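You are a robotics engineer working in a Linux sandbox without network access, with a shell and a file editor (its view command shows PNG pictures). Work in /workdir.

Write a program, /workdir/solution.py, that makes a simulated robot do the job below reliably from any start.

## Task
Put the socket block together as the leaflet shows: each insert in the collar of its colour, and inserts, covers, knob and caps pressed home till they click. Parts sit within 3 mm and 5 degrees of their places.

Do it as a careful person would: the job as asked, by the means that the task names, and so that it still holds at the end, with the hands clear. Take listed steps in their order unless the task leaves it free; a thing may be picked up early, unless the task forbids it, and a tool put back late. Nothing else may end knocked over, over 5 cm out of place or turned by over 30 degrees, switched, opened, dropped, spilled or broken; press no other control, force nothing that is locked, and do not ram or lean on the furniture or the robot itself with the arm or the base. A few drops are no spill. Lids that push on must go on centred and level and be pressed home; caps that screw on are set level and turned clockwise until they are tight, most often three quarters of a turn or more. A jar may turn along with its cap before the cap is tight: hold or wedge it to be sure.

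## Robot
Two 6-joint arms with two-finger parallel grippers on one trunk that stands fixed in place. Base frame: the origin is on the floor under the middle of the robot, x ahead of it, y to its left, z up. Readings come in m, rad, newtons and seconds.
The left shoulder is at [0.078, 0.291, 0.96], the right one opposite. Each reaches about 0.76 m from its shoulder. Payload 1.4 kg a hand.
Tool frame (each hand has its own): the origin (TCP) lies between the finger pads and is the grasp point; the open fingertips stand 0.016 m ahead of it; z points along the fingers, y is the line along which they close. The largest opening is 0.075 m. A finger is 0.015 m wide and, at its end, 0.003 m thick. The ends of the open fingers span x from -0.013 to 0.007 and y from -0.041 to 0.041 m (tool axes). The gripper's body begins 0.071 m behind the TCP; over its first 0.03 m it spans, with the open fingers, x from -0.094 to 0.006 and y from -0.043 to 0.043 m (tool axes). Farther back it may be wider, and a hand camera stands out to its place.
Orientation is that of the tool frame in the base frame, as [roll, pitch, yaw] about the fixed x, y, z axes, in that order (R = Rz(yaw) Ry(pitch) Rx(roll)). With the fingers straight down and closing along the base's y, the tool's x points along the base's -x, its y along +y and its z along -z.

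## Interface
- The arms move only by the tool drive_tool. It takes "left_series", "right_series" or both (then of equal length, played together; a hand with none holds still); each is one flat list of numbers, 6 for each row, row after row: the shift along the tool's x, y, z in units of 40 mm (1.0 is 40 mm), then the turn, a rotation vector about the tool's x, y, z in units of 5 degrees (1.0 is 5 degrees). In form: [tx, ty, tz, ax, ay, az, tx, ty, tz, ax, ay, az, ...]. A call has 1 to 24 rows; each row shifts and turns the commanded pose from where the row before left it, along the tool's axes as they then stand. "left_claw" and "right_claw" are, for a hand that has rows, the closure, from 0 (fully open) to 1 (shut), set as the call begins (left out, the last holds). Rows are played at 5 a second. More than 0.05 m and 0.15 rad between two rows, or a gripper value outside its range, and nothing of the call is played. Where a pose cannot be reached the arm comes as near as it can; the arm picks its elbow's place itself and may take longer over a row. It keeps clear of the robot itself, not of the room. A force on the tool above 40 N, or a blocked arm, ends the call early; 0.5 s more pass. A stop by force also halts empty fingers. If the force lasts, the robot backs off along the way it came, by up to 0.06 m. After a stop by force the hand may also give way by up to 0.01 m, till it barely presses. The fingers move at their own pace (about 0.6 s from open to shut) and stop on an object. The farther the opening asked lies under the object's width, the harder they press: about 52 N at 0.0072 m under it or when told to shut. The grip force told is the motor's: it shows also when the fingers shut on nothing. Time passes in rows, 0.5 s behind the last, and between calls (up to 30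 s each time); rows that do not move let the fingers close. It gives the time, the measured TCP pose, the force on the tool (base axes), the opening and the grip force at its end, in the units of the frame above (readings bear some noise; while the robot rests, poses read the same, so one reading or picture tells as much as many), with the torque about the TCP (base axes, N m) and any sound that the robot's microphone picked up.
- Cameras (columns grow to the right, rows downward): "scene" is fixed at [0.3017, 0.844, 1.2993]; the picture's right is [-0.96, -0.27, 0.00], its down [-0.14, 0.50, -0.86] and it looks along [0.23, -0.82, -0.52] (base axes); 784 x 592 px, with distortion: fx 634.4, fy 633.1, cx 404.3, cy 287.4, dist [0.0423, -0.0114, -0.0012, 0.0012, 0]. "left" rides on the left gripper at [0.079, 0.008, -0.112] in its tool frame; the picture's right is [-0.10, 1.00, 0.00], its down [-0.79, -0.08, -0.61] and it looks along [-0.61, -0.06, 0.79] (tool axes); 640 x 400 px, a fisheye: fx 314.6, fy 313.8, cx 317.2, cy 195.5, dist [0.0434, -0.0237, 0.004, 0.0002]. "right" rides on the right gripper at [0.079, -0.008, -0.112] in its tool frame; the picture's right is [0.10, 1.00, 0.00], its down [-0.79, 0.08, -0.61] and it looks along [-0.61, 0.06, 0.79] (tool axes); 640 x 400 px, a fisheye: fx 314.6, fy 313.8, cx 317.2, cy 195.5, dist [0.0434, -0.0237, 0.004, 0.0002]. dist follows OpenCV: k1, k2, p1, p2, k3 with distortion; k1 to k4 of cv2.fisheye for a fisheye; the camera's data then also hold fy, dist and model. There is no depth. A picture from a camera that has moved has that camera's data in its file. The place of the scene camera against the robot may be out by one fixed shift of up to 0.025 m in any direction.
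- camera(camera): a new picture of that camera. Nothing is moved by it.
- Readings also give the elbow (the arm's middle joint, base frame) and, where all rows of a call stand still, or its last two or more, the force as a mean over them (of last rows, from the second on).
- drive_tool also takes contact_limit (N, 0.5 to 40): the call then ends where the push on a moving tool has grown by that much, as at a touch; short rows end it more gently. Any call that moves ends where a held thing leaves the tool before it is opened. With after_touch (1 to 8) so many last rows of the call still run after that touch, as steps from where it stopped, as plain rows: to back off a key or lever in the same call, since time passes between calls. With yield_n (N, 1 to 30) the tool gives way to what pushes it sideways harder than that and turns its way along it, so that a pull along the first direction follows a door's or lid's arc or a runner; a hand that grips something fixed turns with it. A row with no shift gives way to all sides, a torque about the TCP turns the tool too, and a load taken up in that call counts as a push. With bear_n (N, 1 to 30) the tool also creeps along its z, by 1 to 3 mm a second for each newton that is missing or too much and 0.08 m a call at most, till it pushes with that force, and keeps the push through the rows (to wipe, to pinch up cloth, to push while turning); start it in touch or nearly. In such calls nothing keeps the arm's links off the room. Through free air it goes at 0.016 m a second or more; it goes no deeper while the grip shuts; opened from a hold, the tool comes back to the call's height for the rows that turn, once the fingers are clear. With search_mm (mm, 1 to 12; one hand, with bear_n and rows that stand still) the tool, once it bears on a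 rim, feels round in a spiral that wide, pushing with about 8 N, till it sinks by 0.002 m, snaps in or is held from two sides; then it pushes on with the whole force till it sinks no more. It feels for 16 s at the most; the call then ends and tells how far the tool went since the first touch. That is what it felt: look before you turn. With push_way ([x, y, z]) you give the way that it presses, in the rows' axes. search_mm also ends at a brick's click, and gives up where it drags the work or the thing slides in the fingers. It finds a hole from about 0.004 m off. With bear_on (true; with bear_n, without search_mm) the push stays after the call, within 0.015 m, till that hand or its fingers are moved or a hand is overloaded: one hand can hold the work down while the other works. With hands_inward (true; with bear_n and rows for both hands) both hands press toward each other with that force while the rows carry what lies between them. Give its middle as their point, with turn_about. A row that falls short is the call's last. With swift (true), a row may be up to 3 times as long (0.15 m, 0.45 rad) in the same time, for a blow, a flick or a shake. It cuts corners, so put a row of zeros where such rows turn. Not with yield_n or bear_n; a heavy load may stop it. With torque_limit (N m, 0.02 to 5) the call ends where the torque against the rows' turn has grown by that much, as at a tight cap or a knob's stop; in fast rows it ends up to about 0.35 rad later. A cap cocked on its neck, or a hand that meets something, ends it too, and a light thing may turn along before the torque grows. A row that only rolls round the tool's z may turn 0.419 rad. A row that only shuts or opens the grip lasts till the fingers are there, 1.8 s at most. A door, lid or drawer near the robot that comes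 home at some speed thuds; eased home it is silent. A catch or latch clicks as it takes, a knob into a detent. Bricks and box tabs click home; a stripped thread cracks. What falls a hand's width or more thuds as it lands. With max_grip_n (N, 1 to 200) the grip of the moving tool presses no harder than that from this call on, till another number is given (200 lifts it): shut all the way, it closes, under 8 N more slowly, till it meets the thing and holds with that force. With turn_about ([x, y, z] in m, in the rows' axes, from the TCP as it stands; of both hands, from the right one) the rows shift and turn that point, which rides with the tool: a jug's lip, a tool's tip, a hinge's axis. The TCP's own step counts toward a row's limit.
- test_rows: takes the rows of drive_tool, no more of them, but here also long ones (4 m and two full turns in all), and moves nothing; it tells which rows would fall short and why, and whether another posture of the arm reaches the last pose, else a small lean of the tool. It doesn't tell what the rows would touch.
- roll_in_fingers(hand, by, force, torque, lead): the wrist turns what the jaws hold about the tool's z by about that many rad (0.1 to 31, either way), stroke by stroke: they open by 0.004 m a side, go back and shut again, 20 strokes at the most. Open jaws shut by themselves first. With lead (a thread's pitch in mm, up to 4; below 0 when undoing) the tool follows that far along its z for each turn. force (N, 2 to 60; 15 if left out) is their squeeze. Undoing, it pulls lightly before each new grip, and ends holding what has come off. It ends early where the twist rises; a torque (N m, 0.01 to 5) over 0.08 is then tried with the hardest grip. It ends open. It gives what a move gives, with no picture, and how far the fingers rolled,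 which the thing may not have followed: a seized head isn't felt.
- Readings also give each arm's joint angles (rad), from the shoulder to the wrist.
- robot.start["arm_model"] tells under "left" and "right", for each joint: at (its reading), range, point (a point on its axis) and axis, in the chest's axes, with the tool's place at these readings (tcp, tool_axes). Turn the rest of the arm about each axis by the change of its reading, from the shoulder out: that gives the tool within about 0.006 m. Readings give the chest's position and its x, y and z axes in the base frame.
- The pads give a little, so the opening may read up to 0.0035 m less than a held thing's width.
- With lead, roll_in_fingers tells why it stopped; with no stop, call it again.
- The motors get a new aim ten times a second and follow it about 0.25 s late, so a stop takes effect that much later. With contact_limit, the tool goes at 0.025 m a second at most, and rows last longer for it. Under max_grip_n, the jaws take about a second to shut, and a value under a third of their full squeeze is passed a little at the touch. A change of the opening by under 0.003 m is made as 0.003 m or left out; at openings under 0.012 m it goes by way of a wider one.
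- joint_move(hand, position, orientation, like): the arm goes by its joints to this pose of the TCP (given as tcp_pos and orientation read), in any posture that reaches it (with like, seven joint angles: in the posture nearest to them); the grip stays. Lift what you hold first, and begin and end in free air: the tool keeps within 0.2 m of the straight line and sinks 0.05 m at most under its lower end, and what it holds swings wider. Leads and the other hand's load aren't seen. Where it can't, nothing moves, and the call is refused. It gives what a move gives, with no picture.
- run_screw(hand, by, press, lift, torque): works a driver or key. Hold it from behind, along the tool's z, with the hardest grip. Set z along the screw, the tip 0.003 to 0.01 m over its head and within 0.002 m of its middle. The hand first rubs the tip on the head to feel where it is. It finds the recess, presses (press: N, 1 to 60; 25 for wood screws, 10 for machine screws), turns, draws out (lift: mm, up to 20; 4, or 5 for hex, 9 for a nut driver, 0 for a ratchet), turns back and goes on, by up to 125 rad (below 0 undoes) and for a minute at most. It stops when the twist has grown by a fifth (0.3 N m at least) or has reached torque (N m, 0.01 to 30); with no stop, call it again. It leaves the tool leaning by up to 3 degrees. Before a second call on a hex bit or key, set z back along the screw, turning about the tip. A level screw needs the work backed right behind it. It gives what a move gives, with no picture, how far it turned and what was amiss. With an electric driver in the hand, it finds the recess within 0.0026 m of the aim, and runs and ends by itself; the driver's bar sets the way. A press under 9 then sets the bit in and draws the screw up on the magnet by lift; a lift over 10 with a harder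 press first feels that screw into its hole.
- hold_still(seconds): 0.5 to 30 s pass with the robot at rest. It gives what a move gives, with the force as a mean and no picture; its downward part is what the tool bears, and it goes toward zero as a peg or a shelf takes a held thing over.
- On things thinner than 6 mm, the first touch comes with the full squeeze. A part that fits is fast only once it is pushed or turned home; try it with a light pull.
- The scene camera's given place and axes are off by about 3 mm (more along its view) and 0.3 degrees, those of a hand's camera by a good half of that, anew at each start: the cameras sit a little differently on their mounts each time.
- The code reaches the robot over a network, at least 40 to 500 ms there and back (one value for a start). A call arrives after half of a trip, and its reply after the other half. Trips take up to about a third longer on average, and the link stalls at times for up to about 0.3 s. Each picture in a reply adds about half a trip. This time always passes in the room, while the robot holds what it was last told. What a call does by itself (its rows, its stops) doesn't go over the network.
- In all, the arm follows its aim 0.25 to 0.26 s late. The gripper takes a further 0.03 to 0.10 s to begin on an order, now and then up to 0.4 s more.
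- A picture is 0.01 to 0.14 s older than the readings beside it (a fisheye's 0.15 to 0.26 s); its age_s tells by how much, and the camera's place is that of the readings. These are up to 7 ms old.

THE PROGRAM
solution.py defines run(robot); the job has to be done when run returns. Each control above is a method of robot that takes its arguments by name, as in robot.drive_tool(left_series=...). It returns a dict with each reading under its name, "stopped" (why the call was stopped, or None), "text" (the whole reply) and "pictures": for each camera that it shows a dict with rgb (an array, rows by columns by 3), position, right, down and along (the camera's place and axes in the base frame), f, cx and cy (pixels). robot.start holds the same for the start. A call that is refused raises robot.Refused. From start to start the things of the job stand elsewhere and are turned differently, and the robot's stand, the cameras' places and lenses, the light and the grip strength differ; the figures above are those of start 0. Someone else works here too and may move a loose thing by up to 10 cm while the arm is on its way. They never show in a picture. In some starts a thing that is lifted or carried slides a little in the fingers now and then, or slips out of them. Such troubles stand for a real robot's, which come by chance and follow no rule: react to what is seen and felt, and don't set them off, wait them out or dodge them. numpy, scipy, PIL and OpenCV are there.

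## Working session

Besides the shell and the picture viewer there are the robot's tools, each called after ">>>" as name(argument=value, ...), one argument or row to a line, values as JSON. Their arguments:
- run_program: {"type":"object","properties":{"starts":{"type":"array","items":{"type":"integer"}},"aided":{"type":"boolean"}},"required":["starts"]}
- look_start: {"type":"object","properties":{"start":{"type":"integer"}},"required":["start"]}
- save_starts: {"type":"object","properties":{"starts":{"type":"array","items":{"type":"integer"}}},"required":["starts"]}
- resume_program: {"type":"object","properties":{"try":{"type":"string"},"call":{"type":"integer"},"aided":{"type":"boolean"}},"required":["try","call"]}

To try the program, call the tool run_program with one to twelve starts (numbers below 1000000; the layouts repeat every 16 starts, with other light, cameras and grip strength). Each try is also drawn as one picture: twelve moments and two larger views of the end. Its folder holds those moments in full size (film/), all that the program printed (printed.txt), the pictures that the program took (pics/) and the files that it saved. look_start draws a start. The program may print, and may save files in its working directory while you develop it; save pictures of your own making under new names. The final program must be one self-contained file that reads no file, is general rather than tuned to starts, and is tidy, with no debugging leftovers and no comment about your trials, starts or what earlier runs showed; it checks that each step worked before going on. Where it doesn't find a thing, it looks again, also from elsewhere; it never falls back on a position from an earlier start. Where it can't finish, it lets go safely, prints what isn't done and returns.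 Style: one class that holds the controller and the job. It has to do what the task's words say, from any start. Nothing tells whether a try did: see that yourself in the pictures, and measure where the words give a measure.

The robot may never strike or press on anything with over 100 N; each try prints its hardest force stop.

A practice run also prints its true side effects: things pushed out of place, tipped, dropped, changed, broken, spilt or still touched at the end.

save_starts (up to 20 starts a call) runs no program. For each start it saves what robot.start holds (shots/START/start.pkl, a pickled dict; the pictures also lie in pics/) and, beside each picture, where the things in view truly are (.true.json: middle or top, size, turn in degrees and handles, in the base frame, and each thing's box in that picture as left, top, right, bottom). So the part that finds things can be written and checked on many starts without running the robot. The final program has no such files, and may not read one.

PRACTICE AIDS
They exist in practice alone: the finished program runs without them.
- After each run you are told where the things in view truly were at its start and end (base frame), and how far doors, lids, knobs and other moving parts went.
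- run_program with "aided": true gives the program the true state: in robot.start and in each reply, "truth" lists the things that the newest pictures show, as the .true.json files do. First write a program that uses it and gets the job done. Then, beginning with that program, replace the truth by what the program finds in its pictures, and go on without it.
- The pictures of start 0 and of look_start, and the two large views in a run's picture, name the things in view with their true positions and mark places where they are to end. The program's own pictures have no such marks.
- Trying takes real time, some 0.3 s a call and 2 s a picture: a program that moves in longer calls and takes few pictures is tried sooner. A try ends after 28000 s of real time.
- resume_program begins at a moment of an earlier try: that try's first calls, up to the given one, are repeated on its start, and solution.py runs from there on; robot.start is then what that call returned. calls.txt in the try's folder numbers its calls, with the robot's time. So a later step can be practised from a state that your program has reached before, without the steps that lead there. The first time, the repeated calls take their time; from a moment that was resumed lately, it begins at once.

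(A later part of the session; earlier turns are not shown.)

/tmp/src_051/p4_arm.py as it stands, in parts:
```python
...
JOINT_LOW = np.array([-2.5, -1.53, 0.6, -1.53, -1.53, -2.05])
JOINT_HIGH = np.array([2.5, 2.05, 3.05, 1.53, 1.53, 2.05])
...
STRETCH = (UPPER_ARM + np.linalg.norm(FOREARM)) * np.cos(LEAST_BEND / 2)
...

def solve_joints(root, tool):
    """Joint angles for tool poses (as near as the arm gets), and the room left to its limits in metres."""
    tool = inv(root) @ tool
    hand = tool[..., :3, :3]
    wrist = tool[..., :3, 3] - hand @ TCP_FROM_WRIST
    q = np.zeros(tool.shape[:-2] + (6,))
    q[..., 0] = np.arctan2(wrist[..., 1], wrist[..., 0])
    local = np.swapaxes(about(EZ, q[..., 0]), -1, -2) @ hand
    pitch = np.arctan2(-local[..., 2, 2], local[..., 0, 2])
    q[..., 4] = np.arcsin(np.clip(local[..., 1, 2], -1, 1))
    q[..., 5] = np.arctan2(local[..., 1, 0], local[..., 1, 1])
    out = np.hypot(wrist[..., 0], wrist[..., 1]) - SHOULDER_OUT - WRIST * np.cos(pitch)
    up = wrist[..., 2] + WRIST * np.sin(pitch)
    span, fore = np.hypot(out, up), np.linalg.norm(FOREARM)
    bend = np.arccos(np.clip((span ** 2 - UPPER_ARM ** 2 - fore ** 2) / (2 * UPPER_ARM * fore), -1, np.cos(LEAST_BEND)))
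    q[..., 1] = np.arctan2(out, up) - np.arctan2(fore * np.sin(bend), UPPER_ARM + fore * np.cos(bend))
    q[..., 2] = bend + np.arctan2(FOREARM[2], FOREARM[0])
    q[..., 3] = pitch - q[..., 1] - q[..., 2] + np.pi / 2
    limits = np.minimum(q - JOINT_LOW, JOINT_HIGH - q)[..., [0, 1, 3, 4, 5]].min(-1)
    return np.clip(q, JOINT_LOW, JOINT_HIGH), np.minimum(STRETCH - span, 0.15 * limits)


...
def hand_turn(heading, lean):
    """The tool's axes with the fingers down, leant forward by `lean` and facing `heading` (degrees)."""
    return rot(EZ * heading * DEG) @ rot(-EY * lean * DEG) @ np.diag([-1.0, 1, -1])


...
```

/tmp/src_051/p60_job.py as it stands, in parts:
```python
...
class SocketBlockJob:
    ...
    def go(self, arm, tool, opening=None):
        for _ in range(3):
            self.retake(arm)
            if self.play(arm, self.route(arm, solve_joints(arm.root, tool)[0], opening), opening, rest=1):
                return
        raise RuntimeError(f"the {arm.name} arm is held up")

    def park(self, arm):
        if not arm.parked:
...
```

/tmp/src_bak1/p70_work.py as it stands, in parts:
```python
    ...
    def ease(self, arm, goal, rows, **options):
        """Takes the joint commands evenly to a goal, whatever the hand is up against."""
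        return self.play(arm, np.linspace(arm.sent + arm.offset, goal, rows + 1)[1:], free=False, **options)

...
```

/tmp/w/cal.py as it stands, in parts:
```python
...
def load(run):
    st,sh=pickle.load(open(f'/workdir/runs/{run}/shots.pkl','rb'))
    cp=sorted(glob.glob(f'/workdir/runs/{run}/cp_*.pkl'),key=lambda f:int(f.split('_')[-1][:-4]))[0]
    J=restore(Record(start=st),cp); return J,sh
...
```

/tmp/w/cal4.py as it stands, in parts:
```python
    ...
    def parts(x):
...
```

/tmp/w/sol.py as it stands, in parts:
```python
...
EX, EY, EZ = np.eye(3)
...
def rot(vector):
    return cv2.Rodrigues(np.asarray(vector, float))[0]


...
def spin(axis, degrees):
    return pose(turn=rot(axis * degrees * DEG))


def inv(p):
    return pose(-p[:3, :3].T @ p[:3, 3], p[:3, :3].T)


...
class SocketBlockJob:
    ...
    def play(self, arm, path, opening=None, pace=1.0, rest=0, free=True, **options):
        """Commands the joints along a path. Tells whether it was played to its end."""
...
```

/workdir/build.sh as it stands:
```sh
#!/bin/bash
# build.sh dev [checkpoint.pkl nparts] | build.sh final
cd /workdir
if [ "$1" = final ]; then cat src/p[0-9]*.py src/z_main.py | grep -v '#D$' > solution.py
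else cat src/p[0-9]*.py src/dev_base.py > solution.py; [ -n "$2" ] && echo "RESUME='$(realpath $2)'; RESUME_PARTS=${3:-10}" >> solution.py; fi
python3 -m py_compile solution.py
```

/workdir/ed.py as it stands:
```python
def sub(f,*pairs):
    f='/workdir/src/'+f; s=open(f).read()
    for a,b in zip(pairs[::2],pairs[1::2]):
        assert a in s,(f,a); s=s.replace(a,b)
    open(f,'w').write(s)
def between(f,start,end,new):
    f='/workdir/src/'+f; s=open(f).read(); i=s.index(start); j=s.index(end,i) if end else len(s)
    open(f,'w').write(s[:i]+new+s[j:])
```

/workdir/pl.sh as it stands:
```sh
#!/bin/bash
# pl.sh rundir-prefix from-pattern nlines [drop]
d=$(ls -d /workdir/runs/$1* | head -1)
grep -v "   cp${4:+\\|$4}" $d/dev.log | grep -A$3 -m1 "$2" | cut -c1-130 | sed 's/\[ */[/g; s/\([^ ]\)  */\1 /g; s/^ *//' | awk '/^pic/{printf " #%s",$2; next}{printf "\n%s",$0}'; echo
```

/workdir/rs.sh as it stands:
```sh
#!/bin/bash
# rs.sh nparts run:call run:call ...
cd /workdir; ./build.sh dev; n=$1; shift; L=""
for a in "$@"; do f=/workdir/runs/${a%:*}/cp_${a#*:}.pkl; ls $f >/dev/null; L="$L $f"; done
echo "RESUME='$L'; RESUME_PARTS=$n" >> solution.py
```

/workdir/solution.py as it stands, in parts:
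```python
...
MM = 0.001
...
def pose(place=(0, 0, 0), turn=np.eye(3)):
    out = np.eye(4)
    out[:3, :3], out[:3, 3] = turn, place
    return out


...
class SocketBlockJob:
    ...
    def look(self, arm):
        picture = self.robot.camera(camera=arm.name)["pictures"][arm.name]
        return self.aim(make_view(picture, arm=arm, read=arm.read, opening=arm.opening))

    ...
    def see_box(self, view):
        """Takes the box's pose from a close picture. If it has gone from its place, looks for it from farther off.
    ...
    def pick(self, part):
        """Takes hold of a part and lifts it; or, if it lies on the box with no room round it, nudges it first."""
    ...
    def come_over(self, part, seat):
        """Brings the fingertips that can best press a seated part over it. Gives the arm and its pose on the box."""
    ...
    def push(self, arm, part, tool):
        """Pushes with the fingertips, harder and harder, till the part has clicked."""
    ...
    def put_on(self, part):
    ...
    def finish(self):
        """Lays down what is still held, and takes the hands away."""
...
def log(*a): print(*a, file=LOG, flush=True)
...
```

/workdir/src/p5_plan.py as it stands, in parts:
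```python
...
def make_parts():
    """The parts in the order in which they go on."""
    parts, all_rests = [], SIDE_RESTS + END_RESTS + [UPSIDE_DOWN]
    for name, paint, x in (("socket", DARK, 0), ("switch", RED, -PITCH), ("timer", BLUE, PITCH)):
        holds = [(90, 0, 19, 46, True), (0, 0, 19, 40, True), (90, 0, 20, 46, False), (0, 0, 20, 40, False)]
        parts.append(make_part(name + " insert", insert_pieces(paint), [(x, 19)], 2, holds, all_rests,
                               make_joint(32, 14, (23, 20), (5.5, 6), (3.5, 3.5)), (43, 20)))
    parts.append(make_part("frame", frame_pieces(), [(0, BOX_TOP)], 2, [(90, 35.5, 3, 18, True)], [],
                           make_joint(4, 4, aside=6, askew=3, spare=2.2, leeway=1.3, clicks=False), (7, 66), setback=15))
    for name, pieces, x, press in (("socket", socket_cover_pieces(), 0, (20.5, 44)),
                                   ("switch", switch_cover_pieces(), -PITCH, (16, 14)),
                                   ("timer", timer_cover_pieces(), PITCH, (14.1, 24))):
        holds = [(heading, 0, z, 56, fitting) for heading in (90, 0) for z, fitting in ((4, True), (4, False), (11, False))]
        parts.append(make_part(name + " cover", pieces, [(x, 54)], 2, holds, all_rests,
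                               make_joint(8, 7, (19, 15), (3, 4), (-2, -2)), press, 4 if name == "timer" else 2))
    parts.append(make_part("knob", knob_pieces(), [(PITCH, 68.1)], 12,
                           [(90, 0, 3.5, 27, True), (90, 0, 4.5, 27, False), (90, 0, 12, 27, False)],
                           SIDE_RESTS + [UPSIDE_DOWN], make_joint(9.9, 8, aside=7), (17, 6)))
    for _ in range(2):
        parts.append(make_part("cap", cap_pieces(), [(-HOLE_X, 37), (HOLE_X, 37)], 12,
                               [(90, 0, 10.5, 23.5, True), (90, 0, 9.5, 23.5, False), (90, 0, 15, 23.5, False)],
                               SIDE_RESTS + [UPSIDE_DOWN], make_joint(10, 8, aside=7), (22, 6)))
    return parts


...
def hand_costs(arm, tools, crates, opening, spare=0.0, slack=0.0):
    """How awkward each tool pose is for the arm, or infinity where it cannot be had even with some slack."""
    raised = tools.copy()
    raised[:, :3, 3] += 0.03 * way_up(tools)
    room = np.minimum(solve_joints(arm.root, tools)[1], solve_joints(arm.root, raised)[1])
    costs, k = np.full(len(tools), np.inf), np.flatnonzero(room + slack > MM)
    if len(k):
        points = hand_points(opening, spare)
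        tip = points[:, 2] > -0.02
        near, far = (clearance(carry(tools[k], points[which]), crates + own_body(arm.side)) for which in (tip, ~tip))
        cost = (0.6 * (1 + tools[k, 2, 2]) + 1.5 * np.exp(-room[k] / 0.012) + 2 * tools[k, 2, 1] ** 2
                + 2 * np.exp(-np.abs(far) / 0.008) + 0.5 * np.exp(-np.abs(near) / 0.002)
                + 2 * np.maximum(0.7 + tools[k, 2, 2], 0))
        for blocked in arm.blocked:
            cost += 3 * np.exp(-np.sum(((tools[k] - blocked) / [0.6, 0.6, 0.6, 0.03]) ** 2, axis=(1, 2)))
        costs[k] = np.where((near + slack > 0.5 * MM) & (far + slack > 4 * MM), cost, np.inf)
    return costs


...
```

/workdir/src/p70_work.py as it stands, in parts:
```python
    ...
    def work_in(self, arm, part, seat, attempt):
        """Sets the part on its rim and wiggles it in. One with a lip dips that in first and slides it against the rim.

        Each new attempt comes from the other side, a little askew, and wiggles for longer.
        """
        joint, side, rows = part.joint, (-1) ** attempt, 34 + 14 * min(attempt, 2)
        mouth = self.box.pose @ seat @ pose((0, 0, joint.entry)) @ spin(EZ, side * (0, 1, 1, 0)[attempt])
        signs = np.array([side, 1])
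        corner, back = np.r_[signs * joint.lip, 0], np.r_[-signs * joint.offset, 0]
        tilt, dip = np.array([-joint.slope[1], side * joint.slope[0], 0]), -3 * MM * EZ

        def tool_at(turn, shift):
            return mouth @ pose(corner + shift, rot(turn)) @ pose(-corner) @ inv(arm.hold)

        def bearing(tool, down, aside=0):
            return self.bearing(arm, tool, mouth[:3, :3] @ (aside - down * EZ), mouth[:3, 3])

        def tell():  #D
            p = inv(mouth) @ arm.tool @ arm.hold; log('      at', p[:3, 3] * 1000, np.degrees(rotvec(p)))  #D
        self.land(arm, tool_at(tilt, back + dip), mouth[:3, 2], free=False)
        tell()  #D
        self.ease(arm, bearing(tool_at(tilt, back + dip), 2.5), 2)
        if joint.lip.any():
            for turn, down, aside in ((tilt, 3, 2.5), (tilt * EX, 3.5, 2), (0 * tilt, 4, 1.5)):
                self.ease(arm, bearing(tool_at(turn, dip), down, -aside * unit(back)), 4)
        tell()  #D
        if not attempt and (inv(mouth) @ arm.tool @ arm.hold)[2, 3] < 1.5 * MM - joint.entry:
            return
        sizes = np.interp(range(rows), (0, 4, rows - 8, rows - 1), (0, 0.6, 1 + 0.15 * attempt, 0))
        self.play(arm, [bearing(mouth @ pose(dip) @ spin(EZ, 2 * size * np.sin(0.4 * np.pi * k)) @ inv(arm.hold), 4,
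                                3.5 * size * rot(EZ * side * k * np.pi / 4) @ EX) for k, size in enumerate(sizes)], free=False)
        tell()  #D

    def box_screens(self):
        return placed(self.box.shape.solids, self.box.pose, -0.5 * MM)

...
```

```bash
cd /workdir && ls runs/056_start121/cp_3[0-3]*; ./rs.sh 1 056_start121:320 && cat >> solution.py <<'EOF'
def tt(J,arm,tag):
    J.look(arm); log(tag,[(t['name'][-5:],t['centre'],t.get('tilt')) for t in J.robot.now if t['name'] in ('wall box','timer insert','timer cover','timer knob')])
def experiment(J):
    knob=J.parts[7]; cover=J.parts[6]; cover.press=np.array([14.1,44])*MM
    for part in (cover,knob,cover):
        arm, way = J.come_over(part, part.seat); J.see_box(J.look(arm)); part.clicks=J.clicks
        log('PRESS',part.name); J.push(arm,part,J.box.pose@way); tt(J,arm,'after')
    knob.pose=J.box.pose@knob.seat; knob.seat=None; log('PULL')
    J.pick(knob); tt(J,arm,'pulled')
EOF
```

```text
runs/056_start121/cp_308.pkl
runs/056_start121/cp_320.pkl
runs/056_start121/cp_330.pkl
```

>>> resume_program(
  try="056_start121",
  call=320,
  aided=true,
)

```text
start 121: the program ran to its end; ended at 642 s after 47 calls; force stops 0; side effects: sb knob is still touched; picture: runs/057_start121/film.png
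truly, at the start (base frame, m): wall box middle [0.587, 0.112, 0.777], turned -91.0 degrees; cover frame middle [0.53, 0.336, 0.765], turned -1.0 degrees; switch insert middle [0.374, 0.025, 0.773], turned 114.0 degrees; socket insert middle [0.457, 0.09, 0.773], turned 121.0 degrees; timer insert middle [0.395, -0.227, 0.761], turned 12.0 degrees; switch cover middle [0.385, 0.119, 0.76], turned -97.0 degrees; socket cover middle [0.426, 0.245, 0.762], turned -118.0 degrees; timer cover middle [0.545, -0.232, 0.752], turned 156.0 degrees; timer knob middle [0.374, -0.068, 0.76], turned 17.0 degrees; blanking cap middle [0.616, -0.141, 0.751], turned -40.0 degrees; blanking cap middle [0.453, -0.237, 0.751], turned -78.0 degrees; brown parts board middle [0.513, 0.129, 0.751], turned -91.0 degrees
truly, at the end (base frame, m): wall box middle [0.585, 0.112, 0.777], turned -92.0 degrees; cover frame middle [0.584, 0.113, 0.802], turned -92.0 degrees; socket insert middle [0.585, 0.112, 0.792], turned 88.0 degrees; timer insert middle [0.582, 0.042, 0.83], turned 88.0 degrees; switch cover middle [0.587, 0.184, 0.814], turned -92.0 degrees; socket cover middle [0.585, 0.112, 0.817], turned -92.0 degrees; timer cover middle [0.582, 0.042, 0.856], turned -92.0 degrees; timer knob middle [0.582, 0.042, 0.867], turned 26.0 degrees; blanking cap middle [0.616, -0.141, 0.751], turned -40.0 degrees; blanking cap middle [0.453, -0.237, 0.751], turned -78.0 degrees; brown parts board middle [0.513, 0.129, 0.751], turned -91.0 degrees; socket block leaflet middle [0.873, -0.029, 0.873], turned -83.0 degrees
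```

```bash
cd /workdir; grep -v 'pic\|land' runs/057_start121/dev.log | cut -c1-200
```

```text
RESUME /workdir/runs/056_start121/cp_320.pkl 0.0002828427124745952
   press left 17 0.4
   see box 0.68 [ 1.8 -1.7  1.2] [-0.1 -0.3 -0.5]
PRESS timer cover
      tip [-1.0 -1.7 -4.9] 6
      tip 14 [-1.5 -1.3 -5.2] 6
      tip 20 [-0.6 -1.5 -4.6] 6
   call 329 ['heard: snap']
      tip 24 [-2.3 -1.2 -5.6] 7
after [('l box', [0.586, 0.112, 0.777], 0), ('nsert', [0.584, 0.041, 0.793], 0), ('cover', [0.584, 0.041, 0.818], 0), (' knob', [0.584, 0.041, 0.83], 0)]
   press left 17 0.17
   see box 0.75 [ 0.4  0.5 -0.4] [-0.2  0.1  0.1]
PRESS knob
      tip [ 0.3  0.8 -3.9] 7
      tip 14 [ 1.2  0.1 -3.8] 7
   call 340 ['heard: snap']
      tip 20 [ 0.5  0.1 -4.8] 8
after [('l box', [0.586, 0.112, 0.777], 0), ('nsert', [0.584, 0.041, 0.793], 0), ('cover', [0.584, 0.041, 0.818], 0), (' knob', [0.584, 0.041, 0.829], 0)]
   press left 17 0.41
   see box 0.74 [-0.9  0.5 -1.5] [-0.0  0.2  0.1]
PRESS timer cover
      tip [-0.6 -0.8 -3.6] 8
      tip 14 [-0.9 -1.1 -3.9] 8
      tip 20 [-0.3 -1.9 -4.4] 8
      tip 24 [-1.2 -1.5 -4.2] 8
      tip 28 [-0.1 -2.3 -4.5] 8
   call 354 ['stopped in row 10 (left hand): the arm was blocked (hand on something outside); the commanded pose is now the ']
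      tip 32 [ 4.8  4.7 -4.4] 8
after [('l box', [0.586, 0.112, 0.777], 0), ('nsert', [0.584, 0.041, 0.793], 0), ('cover', [0.584, 0.041, 0.818], 0), (' knob', [0.584, 0.041, 0.829], 0)]
PULL
plan knob 0.27 0.27 0.48 0.016 0.0 0
   arm left width 0.027 lean 35 fitting True
   see part 0.85 [0.4 0.8 2.4] 1.4
      truth [ 5.0 -2.2  2.8] tilt 1 0 yaw 63
   see part 0.84 [-1.0 -1.9 -1.9] 0.9
      truth [ 4.1 -4.2  0.9] tilt 2 0 yaw 64
   closed 26.9 27.0
   call 365 ['heard: pop']
   see held 0.79 [-0.8 -0.0 -0.5] [ 0.0 -0.3 -0.0]
      truth [ 4.1 -2.2  2.3] tilt 1 0 yaw 65
pulled [('l box', [0.585, 0.112, 0.777], 0), ('nsert', [0.582, 0.042, 0.83], 0), ('cover', [0.582, 0.042, 0.856], 0), (' knob', [0.582, 0.042, 0.867], 0)]
```

```bash
cd /workdir && cat > /tmp/e.py <<'EOF'
from ed import *
sub('p5_plan.py','(14.1, 24)','(14.1, 44)')
EOF
PYTHONPATH=. python3 /tmp/e.py; ./rs.sh 1 056_start121:320; python3 - <<'EOF'
import glob,os,re,collections,numpy as np
D=collections.defaultdict(list)
for d in sorted(glob.glob('runs/03[2-9]*')+glob.glob('runs/0[45]*')):
    if not os.path.exists(d+'/dev.log'): continue
    t=open(d+'/dev.log').read()
    for seg in t.split('PART ')[1:]:
        name=seg.split('\n')[0].split()[-2]; at=[]
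        if 'INJECT' in seg: continue
        for l in seg.split('\n'):
            w=l.split()
            if w[:1]==['at']: at.append(float(l.split(']')[0].split()[-1]))
            elif w[:2]==['seat','off'] and at:
                v=np.array(l.split('[')[1].split(']')[0].split(),float)
                if np.hypot(*v[:2])<20: D[name].append((at[1],at[-1],len(at),v[2])); at=[]
for k,v in D.items():
    v=np.array(v); print(k,len(v),'wiggled',(v[:,2]==3).sum())
    good=v[:,3]<{'insert':8,'frame':2.5,'cover':3.5,'knob':4.5,'cap':5}[k]; w=v[:,2]==3
    q=lambda x: np.round(np.percentile(x,[0,5,25,50,75,95,100]),1) if len(x) else ''
    print('   in: last',(good&w).sum(),q(v[good&w,1])); print('   out: last',(~good).sum(),q(v[~good,1])); print('   before wiggle',q(v[w,0]))
EOF
```

```text
insert 198 wiggled 197
   in: last 0 
   out: last 198 [-21.1 -20.1 -18.6 -17.4 -15.8 -14.1  -7.6]
   before wiggle [-21.8 -19.7 -18.4 -17.8 -16.7  -1.    4.9]
frame 107 wiggled 95
   in: last 55 [-7.6 -6.2 -4.8 -4.2 -3.4 -2.6 -2.2]
   out: last 43 [-4.2 -3.6 -2.3 -1.6 -0.8 -0.1  0.9]
   before wiggle [-4.4 -3.  -1.  -0.4 -0.2  0.6  1.6]
cover 260 wiggled 169
   in: last 101 [-10.9  -8.7  -8.1  -7.4  -6.9  -5.8  -4.1]
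   out: last 68 [-4.3 -3.7 -1.9 -1.4 -1.  -0.   1.5]
   before wiggle [-9.3 -8.2 -6.9 -2.4 -1.2 -0.3  3.9]
knob 60 wiggled 60
   in: last 53 [-13.8 -11.   -9.3  -8.8  -8.5  -7.8  -6.5]
   out: last 7 [-2.2 -2.  -1.4 -0.9 -0.4  0.4  0.7]
   before wiggle [-8.6 -7.9 -5.4 -3.7 -1.2  0.2  1.9]
cap 125 wiggled 124
   in: last 113 [-12.  -10.6 -10.   -9.7  -9.2  -8.2  -2.4]
   out: last 11 [-4.2 -3.8 -2.8 -1.8  1.2  9.6 11.2]
   before wiggle [-7.8 -6.2 -4.3 -3.2 -2.  -0.5 11.2]
```

>>> resume_program(
  try="056_start121",
  call=320,
  aided=true,
)

```text
start 121: the program ran to its end; ended at 593 s after 12 calls; force stops 0; side effects: none; picture: runs/058_start121/film.png
truly, at the start (base frame, m): wall box middle [0.587, 0.112, 0.777], turned -91.0 degrees; cover frame middle [0.53, 0.336, 0.765], turned -1.0 degrees; switch insert middle [0.374, 0.025, 0.773], turned 114.0 degrees; socket insert middle [0.457, 0.09, 0.773], turned 121.0 degrees; timer insert middle [0.395, -0.227, 0.761], turned 12.0 degrees; switch cover middle [0.385, 0.119, 0.76], turned -97.0 degrees; socket cover middle [0.426, 0.245, 0.762], turned -118.0 degrees; timer cover middle [0.545, -0.232, 0.752], turned 156.0 degrees; timer knob middle [0.374, -0.068, 0.76], turned 17.0 degrees; blanking cap middle [0.616, -0.141, 0.751], turned -40.0 degrees; blanking cap middle [0.453, -0.237, 0.751], turned -78.0 degrees; brown parts board middle [0.513, 0.129, 0.751], turned -91.0 degrees
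truly, at the end (base frame, m): wall box middle [0.586, 0.112, 0.777], turned -91.0 degrees; cover frame middle [0.586, 0.112, 0.802], turned -91.0 degrees; timer insert middle [0.585, 0.041, 0.794], turned 89.0 degrees; switch cover middle [0.588, 0.183, 0.814], turned -91.0 degrees; socket cover middle [0.586, 0.112, 0.817], turned -92.0 degrees; timer cover middle [0.585, 0.041, 0.819], turned -91.0 degrees; timer knob middle [0.585, 0.041, 0.83], turned 26.0 degrees; blanking cap middle [0.616, -0.141, 0.751], turned -40.0 degrees; blanking cap middle [0.453, -0.237, 0.751], turned -78.0 degrees; tart middle [0.616, 0.483, 0.754], turned 147.0 degrees; tart middle [0.616, 0.566, 0.754], turned 90.0 degrees
```

```bash
cd /workdir; grep -v 'pic\|land' runs/058_start121/dev.log | cut -c1-100
```

```text
RESUME /workdir/runs/056_start121/cp_320.pkl 0.0002828427124745952
PART knob 320
   press left 17 0.17
   see box 0.7 [ 2.7 -1.7  1.2] [-0.2  0.1 -0.1]
   sits 0.56 [0.0 0.0 2.4]
   seat off [0.0 0.0 2.4] [-0.0 -0.0  0.0]
      tip [-0.9 -1.8 -3.3] 6
      tip 14 [-0.6 -1.7 -3.7] 6
      tip 20 [-0.3 -1.0 -3.4] 6
   call 329 ['heard: snap']
      tip 24 [-1.8 -0.6 -4.5] 7
   cp 331 t 588.1 cpu 2
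END ['cap', 'cap'] 332 592.5
```

```bash
cd /workdir && grep -B2 -A2 -h "heard: pop" runs/03[2-9]*/dev.log runs/0[45]*/dev.log | grep -v 'see\|pic\|land\|truth' | cut -c1-60 | tr -s ' ' | tr '\n' ' ' | sed 's/ -- /\n/g; s/call [0-9]* //g; s/heard: //g' ; ./rs.sh 1 056_start121:320; cat >> solution.py <<'EOF'
def experiment(J):
    J.pops=1; J.put_on(J.parts[7]); J.finish()
EOF
```

```text
 seat off [-0.3 -0.3 1.3] [ 0.4 0.4 -0.0]  ['pop, pop']  cp 225 t 469.4 cpu 268  press left 18 0.26
 at [ 1.9 1.6 -0.6] [-4.0 2.8 -0.0]  at [-2.2 0.0 -8.1] [-0.8 0.3 0.2]  ['pop']  at [-0.7 -0.4 -8.0] [-0.1 0.1 0.2]
 closed 22.2 23.5  ['pop']  wide held 0.53 0.54 21 21
 closed 22.3 23.5  ['pop']  wide held 0.52 0.52 16 16
 seat off [-0.7 -0.5 2.0] [0.2 0.5 0.0]  ['pop, pop']  cp 161 t 309.4 cpu 80  press left 18 0.26
 at [1.5 1.8 3.2] [-3.9 3.0 0.1]  at [-4.3 -0.2 -7.3] [-0.5 1.0 0.5]  ['pop']  at [-1.5 -0.4 -7.4] [-0.1 0.2 0.4]
 at [1.7 1.8 0.2] [-3.8 3.0 0.2]  at [-1.3 -0.0 -7.9] [-0.5 0.6 0.3]  ['pop']  at [-0.4 -0.3 -8.0] [-0.2 0.0 0.1]
 at [ 2.7 2.7 -0.9] [-3.9 3.0 -0.1]  at [-1.2 1.3 -8.7] [-0.1 0.5 0.0]  ['pop']  at [-0.1 1.5 -8.6] [-0.1 -0.1 0.0]
 at [3.9 2.7 6.5] [-3.8 2.5 0.3]  at [3.4 0.5 5.7] [-0.1 -1.1 -0.4]  ['pop']  at [-1.1 -0.0 -0.9] [-0.2 0.4 -0.1]
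 at [ -7.3 -10.7 3.8] [-2.9 2.4 -0.2]  at [-11.7 -13.5 3.4] [-2.9 2.0 -0.4]  ['pop']  at [-0.5 7.5 -5.8] [ 1.1 -0.1 0.2]
 seat off [-0.7 0.0 1.0] [-0.1 0.0 -0.1]  ['pop, pop']  cp 283 t 571.4 cpu 109  press left 15 0.14
 at [ 2.7 3.0 -0.1] [-3.9 3.0 -0.1]  at [ 0.7 2.6 -1.4] [ 0.6 0.2 -0.2]  ['pop']  at [-1.7 -2.9 -7.3] [-0.7 0.9 -0.5]
 at [-1.9 0.0 -1.1] [-2.6 2.0 0.3]  at [-1.8 -1.7 -3.7] [-0.8 0.2 0.2]  ['pop']  at [ 1.3 -4.2 -8.0] [-0.9 0.4 -0.5]
 at [-6.3 -3.7 1.2] [-2.6 2.5 0.5]  at [-4.3 -3.5 -2.4] [-0.7 0.6 0.4]  ['pop']  at [ 2.7 0.8 -8.6] [ 0.1 -0.5 -0.2]
 at [-7.1 -8.8 2.2] [-3.5 2.2 -0.1]  at [-3.8 -6.6 -1.6] [-1.9 1.1 -0.1]  ['pop']  at [ 1.7 -2.9 -8.7] [-0.9 0.1 -0.5]
 at [-2.2 3.5 -0.3] [-3.8 -2.8 -0.1]  at [ 0.5 3.3 -1.6] [ 0.5 -0.3 0.0]  ['pop']  at [ 0.5 3.1 -8.1] [-0.0 0.2 0.1]
 at [ 1.2 0.9 -0.4] [ 0.5 -0.2 -0.0]  at [-0.0 -0.4 -1.8] [ 0.1 0.0 -0.2]  ['pop']  at [-1.5 0.5 -8.1] [-0.0 0.0 -0.0]
 seat off [-0.6 0.1 1.2] [-0.1 0.0 -0.2]  ['pop, pop']  cp 161 t 317.9 cpu 53  press left 15 0.16
 at [0.3 3.5 0.4] [0.7 0.0 0.0]  at [0.7 1.8 0.1] [ 0.4 -0.0 0.1]  ['pop']  ['snap']  at [ 1.2 -1.9 -8.5] [-0.7 -0.1 0.0]
 at [-0.3 -0.1 0.1] [ 0.0 -0.3 -0.1]  ['snap']  ['pop']  at [ 0.5 -2.9 -10.6] [-1.1 -0.7 0.4]
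 closed 26.9 27.0  ['pop'] 
```

>>> resume_program(
  try="056_start121",
  call=320,
  aided=true,
)

```text
start 121: the program ran to its end; ended at 635 s after 36 calls; force stops 0; side effects: none; picture: runs/059_start121/film.png
truly, at the start (base frame, m): wall box middle [0.587, 0.112, 0.777], turned -91.0 degrees; cover frame middle [0.53, 0.336, 0.765], turned -1.0 degrees; switch insert middle [0.374, 0.025, 0.773], turned 114.0 degrees; socket insert middle [0.457, 0.09, 0.773], turned 121.0 degrees; timer insert middle [0.395, -0.227, 0.761], turned 12.0 degrees; switch cover middle [0.385, 0.119, 0.76], turned -97.0 degrees; socket cover middle [0.426, 0.245, 0.762], turned -118.0 degrees; timer cover middle [0.545, -0.232, 0.752], turned 156.0 degrees; timer knob middle [0.374, -0.068, 0.76], turned 17.0 degrees; blanking cap middle [0.616, -0.141, 0.751], turned -40.0 degrees; blanking cap middle [0.453, -0.237, 0.751], turned -78.0 degrees; brown parts board middle [0.513, 0.129, 0.751], turned -91.0 degrees
truly, at the end (base frame, m): wall box middle [0.586, 0.112, 0.777], turned -91.0 degrees; cover frame middle [0.586, 0.112, 0.802], turned -91.0 degrees; switch cover middle [0.588, 0.183, 0.814], turned -91.0 degrees; socket cover middle [0.586, 0.112, 0.817], turned -92.0 degrees; timer cover middle [0.584, 0.041, 0.818], turned -91.0 degrees; timer knob middle [0.584, 0.041, 0.829], turned 26.0 degrees; blanking cap middle [0.616, -0.141, 0.751], turned -40.0 degrees; blanking cap middle [0.453, -0.237, 0.751], turned -78.0 degrees; tart middle [0.616, 0.483, 0.754], turned 147.0 degrees; tart middle [0.616, 0.566, 0.754], turned 90.0 degrees
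```

```bash
cd /workdir; grep -v 'pic\|land' runs/059_start121/dev.log | cut -c1-70
```

```text
RESUME /workdir/runs/056_start121/cp_320.pkl 0.0002828427124745952
PART knob 320
   press left 17 0.17
   see box 0.69 [ 2.2 -1.7  2.0] [-0.3  0.1 -0.1]
   sits 0.57 [0.0 0.0 2.3]
   seat off [0.0 0.0 2.3] [-0.0 -0.0  0.0]
      tip [-1.1 -2.4 -3.6] 6
      tip 14 [-1.4 -2.0 -3.7] 6
   call 328 ['heard: snap']
      tip 20 [-1.6 -1.8 -5.2] 7
   cp 330 t 584.8 cpu 2
MEND knob 7 1
   press left 17 0.31
   see box 0.73 [ 0.6  0.5 -1.5] [-0.3  0.1 -0.0]
      tip [ 0.5 -1.3 -3.7] 7
      tip 14 [-0.0 -0.5 -3.5] 7
      tip 20 [ 0.6 -0.7 -4.1] 7
      tip 24 [ 0.4 -1.2 -3.9] 7
      tip 28 [ 0.8 -2.2 -4.8] 7
      tip 32 [-1.1 -2.2 -4.9] 7
   call 342 ['stopped in row 9 (left hand): the arm was blocked (hand 
      tip 36 [ 6.9  6.8 -3.4] 7
MEND timer cover 7 1
   press left 17 0.39
   see box 0.74 [-0.3  1.0  1.1] [ 0.0 -0.3 -0.2]
      tip [-1.4 -1.5 -6.1] 7
      tip 14 [-1.0 -2.1 -6.2] 7
   call 353 ['heard: snap']
      tip 20 [-2.3 -1.1 -6.7] 8
   cp 355 t 631.1 cpu 3
```

```bash
cd /workdir && cat > /tmp/e.py <<'EOF'
from ed import *
between('p70_work.py','''        tell()  #D
        if not attempt and''','    def box_screens','''        tell()  #D
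        sizes = np.interp(range(rows), (0, 4, rows - 8, rows - 1), (0, 0.6, 1 + 0.15 * attempt, 0))
        wiggles = [bearing(mouth @ pose(dip) @ spin(EZ, 2 * size * np.sin(0.4 * np.pi * k)) @ inv(arm.hold), 4,
                           3.5 * size * rot(EZ * side * k * np.pi / 4) @ EX) for k, size in enumerate(sizes)]
        enough = min(sunk() + max(0.6 * joint.entry, 4.5 * MM), np.inf if attempt else joint.entry - 1.5 * MM)
        while wiggles[1:] and sunk() < enough:
            self.play(arm, wiggles[:-1][:8], free=False)
            del wiggles[:-1][:8]
        self.ease(arm, wiggles[-1], 2)
        tell()  #D

''')
sub('p70_work.py','''        while wiggles[1:] and sunk() < enough:
            self.play(arm, wiggles[:-1][:8], free=False)
            del wiggles[:-1][:8]
''','''        for first in range(0, rows, 9):
            if sunk() < enough:
                self.play(arm, wiggles[first:first + 9], free=False)
                log('      sunk', round(sunk() * 1000, 1))  #D
''','''        def tell():  #D
            p = inv(mouth)''','''        def sunk():
            return -(inv(mouth) @ arm.tool @ arm.hold)[2, 3]

        def tell():  #D
            p = inv(mouth)''','34 + 14 * min(attempt, 2)','36 + 13 * min(attempt, 2)','''        Each new attempt comes from the other side, a little askew, and wiggles for longer.
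''','''        The wiggling ends once it has dropped in, lest it lever out what it sits on. Each new attempt comes from the
        other side, a little askew, and wiggles for longer.
''')
EOF
PYTHONPATH=. python3 /tmp/e.py; ./pl.sh 056_start219 "PART timer insert" 75 'land' | cut -c1-150; grep -m2 'out of reach' runs/056_start219/dev.log
```

```text
PART timer insert 105 #107
inspect 0.74 [1.0 0.8 0.2] tilt 1 True
truth [2.2 -0.6 0.7] tilt 1 0 yaw 0
plan timer insert 0.02 0.2 0.51 0.016 0.0 0
arm right width 0.046 lean 40 fitting True
see part 0.85 [-0.7 -0.0 1.1] 0.6 #109
truth [1.7 -0.5 1.6] tilt 1 0 yaw 0
see part 0.82 [0.3 0.6 0.4] 0.8 #111
truth [2.0 0.1 2.1] tilt 1 0 yaw 1
closed 45.2 46.0
see held 0.78 [-0.2 0.3 -1.2] [0.1 0.1 0.1] #115
truth [2.1 -1.2 1.7] tilt 1 0 yaw 0
goal seat 0.32 [612.4 -146.9 789.6]
call 116 ['stopped in row 4 (right hand): the held thing left the tool; the commanded pose is now the measured one']
TROUBLE it slipped out of the fingers 119 #121
inspect -0.0 [-0.6 17.4 1.4] tilt 169 False
truth [-24.7 61.3 -2.2] tilt 169 66 yaw 39
found [('timer insert', 0.67)] #127
inspect 0.62 [0.7 -0.1 0.6] tilt 67 True
truth [1.7 -1.3 1.1] tilt 67 66 yaw -1
plan timer insert 0.12 1.36 1.67 0.016 0.0 0
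arm right width 0.046 lean 27 fitting True
call 128 ['right hand out of reach, approached as far as the arm can: row 8 (row 8: joint 6 at its end (1 is at the shoul']
call 130 ['right hand out of reach, approached as far as the arm can: row 1 (row 1: joint 6 at its end (1 is at the shoul']
call 132 ['right hand out of reach, approached as far as the arm can: row 1 (row 1: joint 6 at its end (1 is at the shoul']
TROUBLE the right arm is held up 132 #135
inspect 0.7 [-0.1 2.4 0.4] tilt 66 True
truth [1.6 0.7 0.8] tilt 66 66 yaw -1
plan timer insert 0.11 1.46 1.77 0.016 0.0 0
arm right width 0.046 lean 26 fitting True
call 136 ['right hand out of reach, approached as far as the arm can: row 19 (row 19: joint 6 at its end (1 is at the sho']
call 138 ['right hand out of reach, approached as far as the arm can: row 1 (row 1: joint 6 at its end (1 is at the shoul']
call 140 ['right hand out of reach, approached as far as the arm can: row 1 (row 1: joint 6 at its end (1 is at the shoul']
TROUBLE the right arm is held up 140 #143
inspect 0.7 [-0.5 0.0 0.5] tilt 66 True
truth [1.3 0.7 1.1] tilt 66 66 yaw -1
plan timer insert 0.11 0.23 1.7 0.016 0.0 0
arm right width 0.046 lean 46 fitting True
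see part 0.76 [-0.1 -1.8 0.1] 0.6 #145
truth [1.7 -1.0 0.7] tilt 65 66 yaw -1
see part 0.81 [-0.2 1.9 -0.1] 0.3 #147
truth [1.5 1.0 0.6] tilt 65 66 yaw -1
closed 45.2 46.0
see held 0.73 [-1.0 -0.0 -0.8] [-0.1 -1.2 -0.0] #151
truth [1.4 0.2 1.4] tilt 66 66 yaw -1
goal stage 1.48 [381.6 -139.2 752.0]
see held 0.61 [0.6 0.1 1.3] [0.0 -0.6 0.1] #153
truth [-0.8 -2.3 4.1] tilt 1 4 yaw 0 #160
inspect 0.6 [2.4 2.7 -5.6] tilt 1 True
truth [1.6 0.1 -0.6] tilt 1 0 yaw 0
plan timer insert 0.0 0.2 0.41 0.016 0.0 0
arm right width 0.046 lean 45 fitting True
see part 0.85 [-0.2 0.5 -1.1] 0.5 #162
truth [0.6 0.0 -0.6] tilt 0 0 yaw -1
see part 0.74 [-0.5 1.9 0.0] 0.4 #164
truth [0.1 2.0 -0.5] tilt 1 0 yaw 0
closed 44.9 46.0
see held 0.69 [-0.1 0.1 -0.2] [0.0 -0.0 0.0] #168
truth [1.0 1.3 -1.1] tilt 1 0 yaw 0
goal seat 0.21 [612.4 -146.9 789.6]
   call 128 ['right hand out of reach, approached as far as the arm can: row 8 (row 8: joint 6 at its end (1 is at the shoul']
   call 130 ['right hand out of reach, approached as far as the arm can: row 1 (row 1: joint 6 at its end (1 is at the shoul']
```

```bash
cd /workdir && grep -H 'out of reach' runs/03[2-9]*/dev.log runs/0[45]*/dev.log | sed 's/call [0-9]*//; s/.*runs\///; s/\/dev.log://; s/hand out of reach, approached as far as the arm can: row [0-9]* (row [0-9]*//' | cut -c1-70 | sort | uniq -c; python3 - <<'EOF'
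import pickle
st,sh=pickle.load(open('/workdir/runs/056_start219/shots.pkl','rb')); print(st['arm_model']['right']['range'])
S=pickle.load(open('/workdir/runs/056_start219/cp_28.pkl','rb')); import numpy as np; print(np.degrees(S['arms'][1]['offset']))
EOF
```

```text
      1 033_start32    ['left : joint 6 at its end (1 is at the should']
      1 056_start219    ['right : joint 6 at its end (1 is at the sho']
      5 056_start219    ['right : joint 6 at its end (1 is at the shoul']
[[-2.58309, 3.01942], [-1.53589, 2.05949], [0.0, 0.0], [0.03491, 3.05433], [-1.53589, 1.53589], [0.03491, 3.10669], [-2.05949, 2.05949]]
[ 0.06648731  0.5060517  -0.32943495 -2.80543825  0.59192782 -4.17732324]
```

```bash
cd /workdir && cat > /tmp/e.py <<'EOF'
from ed import *
sub('p4_arm.py','''def solve_joints(root, tool):
    """Joint angles for tool poses (as near as the arm gets), and the room left to its limits in metres."""
''','''def solve_joints(root, tool, offset=0.0):
    """Joint angles for tool poses (as near as the arm gets), and the room in metres that is left to its limits, both
    for those angles and for the readings, which are less by `offset`."""
''','''    limits = np.minimum(q - JOINT_LOW, JOINT_HIGH - q)[..., [0, 1, 3, 4, 5]].min(-1)
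    return np.clip(q, JOINT_LOW, JOINT_HIGH), np.minimum(STRETCH - span, 0.15 * limits)
''','''    limits = np.minimum(q - np.maximum(offset, 0) - JOINT_LOW, JOINT_HIGH + np.minimum(offset, 0) - q)
    return np.clip(q, JOINT_LOW, JOINT_HIGH), np.minimum(STRETCH - span, 0.15 * limits[..., [0, 1, 3, 4, 5]].min(-1))
''')
sub('p5_plan.py','''    room = np.minimum(solve_joints(arm.root, tools)[1], solve_joints(arm.root, raised)[1])
''','''    room = solve_joints(arm.root, np.array([tools, raised]), arm.offset)[1].min(0)
''')
sub('p60_job.py','''                return
        raise RuntimeError(f"the {arm.name} arm is held up")
''','''                return
        arm.blocked.append(tool)
        raise RuntimeError(f"the {arm.name} arm is held up")
''')
EOF
PYTHONPATH=. python3 /tmp/e.py; ./build.sh dev; python3 - <<'EOF'
import solution as s, numpy as np
arm=s.Record(root=s.pose((0.058,0.291,0.96)),offset=np.zeros(6),side=1,blocked=[])
T=np.array([s.pose((0.45,0.2,0.8),s.hand_turn(h,20)) for h in range(-150,151,30)])
print(s.hand_costs(arm,T,[],0.05)); arm.offset=np.array([0,0,0,0,0,.08]); print(s.hand_costs(arm,T,[],0.05)); print(s.hand_costs(arm,T[:0],[],0.05))
EOF
./pl.sh 056_start235 "PART cap 381" 40 'land' | cut -c1-110 | tail -28; ./pl.sh 056_start211 "PART frame" 26 'land\|truth' | cut -c1-110
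```

```text
plan cap 0.01 0.01 2.01 0.016 0.0 0
arm right width 0.0235 lean 0 fitting True
see part 0.76 [-0.1 0.3 1.2] 0.5 #385
truth [1.8 -0.9 1.2] tilt 1 0 yaw -85
see part 0.76 [0.3 1.5 -0.7] 0.3 #387
truth [2.0 0.6 0.5] tilt 1 0 yaw -86
closed 20.1 23.5
see held 0.68 [-0.1 -0.0 -0.1] [-0.0 -0.1 0.0] #391
truth [1.3 -0.5 0.5] tilt 0 0 yaw -86
goal stage 2.0 [381.2 -189.8 752.0]
see held 0.62 [-0.0 -0.0 0.0] [-0.0 -0.0 0.0] #394
truth [0.6 -0.9 -0.5] tilt 1 1 yaw 5 #402
inspect 0.7 [1.3 0.0 -1.6] tilt 0 True
truth [2.7 -2.0 -2.3] tilt 0 0 yaw 6
plan cap 0.01 0.37 0.99 0.016 0.0 0
arm left width 0.0235 lean 50 fitting True
see part 0.1 [-0.4 4.8 2.3] 0.3
see part 0.23 [-2.3 10.2 13.3] 0.9 #406
TROUBLE it was not where it had been 408 #411
inspect -0.13 [11.0 -4.4 2.4] tilt 90 False
truth [-73.4 -45.1 2.4] tilt 90 0 yaw 43
found [('cap', 0.54)] #418
inspect 0.7 [-1.5 5.5 0.4] tilt 1 True
truth [0.5 -0.4 0.4] tilt 1 0 yaw -72
plan cap 0.02 0.5 1.12 0.016 0.0 0
arm left width 0.0235 lean 50 fitting True
see part 0.77 [5.1 -3.0 4.3] 1.8 #421
truth [5.7 -3.7 4.3] tilt 0 0 yaw -74

PART frame 154 #157
inspect 0.68 [0.5 -0.3 0.9] tilt 1 True
plan frame 0.21 0.59 1.39 0.016 0.0 0
arm left width 0.018000000000000002 lean 50 fitting True
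see part 0.9 [-0.7 1.2 0.9] 0.7 #159
see part 0.84 [-0.1 0.7 0.3] 0.2 #161
closed 16.8 18.000000000000004
see held 0.67 [0.1 0.1 -0.0] [0.1 -0.0 -0.2] #165
goal seat 0.82 [640.2 -27.7 800.3]
see held 0.65 [-0.3 0.1 0.4] [-0.2 0.3 -0.1] #168
see box 0.38 [6.4 -6.8 1.4] [0.1 0.3 -1.1]
wide [81.0 103.1 466.6] 0.77 [2.1 -6.7 -0.5] [-0.4 5.1 -0.1] #168
TROUBLE it has shifted in the fingers 168
goal stage 3.86 [494.5 245.9 759.2]
see held 0.67 [0.3 0.0 -0.2] [0.1 -0.2 0.1] #171 #179
inspect 0.72 [0.7 -2.0 -2.5] tilt 1 True
plan frame 0.4 1.14 2.49 0.016 0.0 0
arm left width 0.018000000000000002 lean 55 fitting True
see part 0.87 [-0.7 2.3 1.5] 0.7Traceback (most recent call last):
  File "<stdin>", line 4, in <module>
  File "/workdir/solution.py", line 878, in hand_costs
    room = solve_joints(arm.root, np.array([tools, raised]), arm.offset)[1].min(0)
           ~~~~~~~~~~~~^^^^^^^^^^^^^^^^^^^^^^^^^^^^^^^^^^^^^^^^^^^^^^^^^
  File "/workdir/solution.py", line 683, in solve_joints
    local = np.swapaxes(about(EZ, q[..., 0]), -1, -2) @ hand
                        ~~~~~^^^^^^^^^^^^^^^
  File "/workdir/solution.py", line 648, in about
    return Rotation.from_rotvec(np.multiply.outer(angles, axis)).as_matrix()
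           ~~~~~~~~~~~~~~~~~~~~^^^^^^^^^^^^^^^^^^^^^^^^^^^^^^^^^
  File "scipy/spatial/transform/_rotation.pyx", line 1280, in scipy.spatial.transform._rotation.Rotation.from_rotvec
ValueError: Expected `rot_vec` to have shape (3,) or (N, 3), got (2, 11, 3)
```

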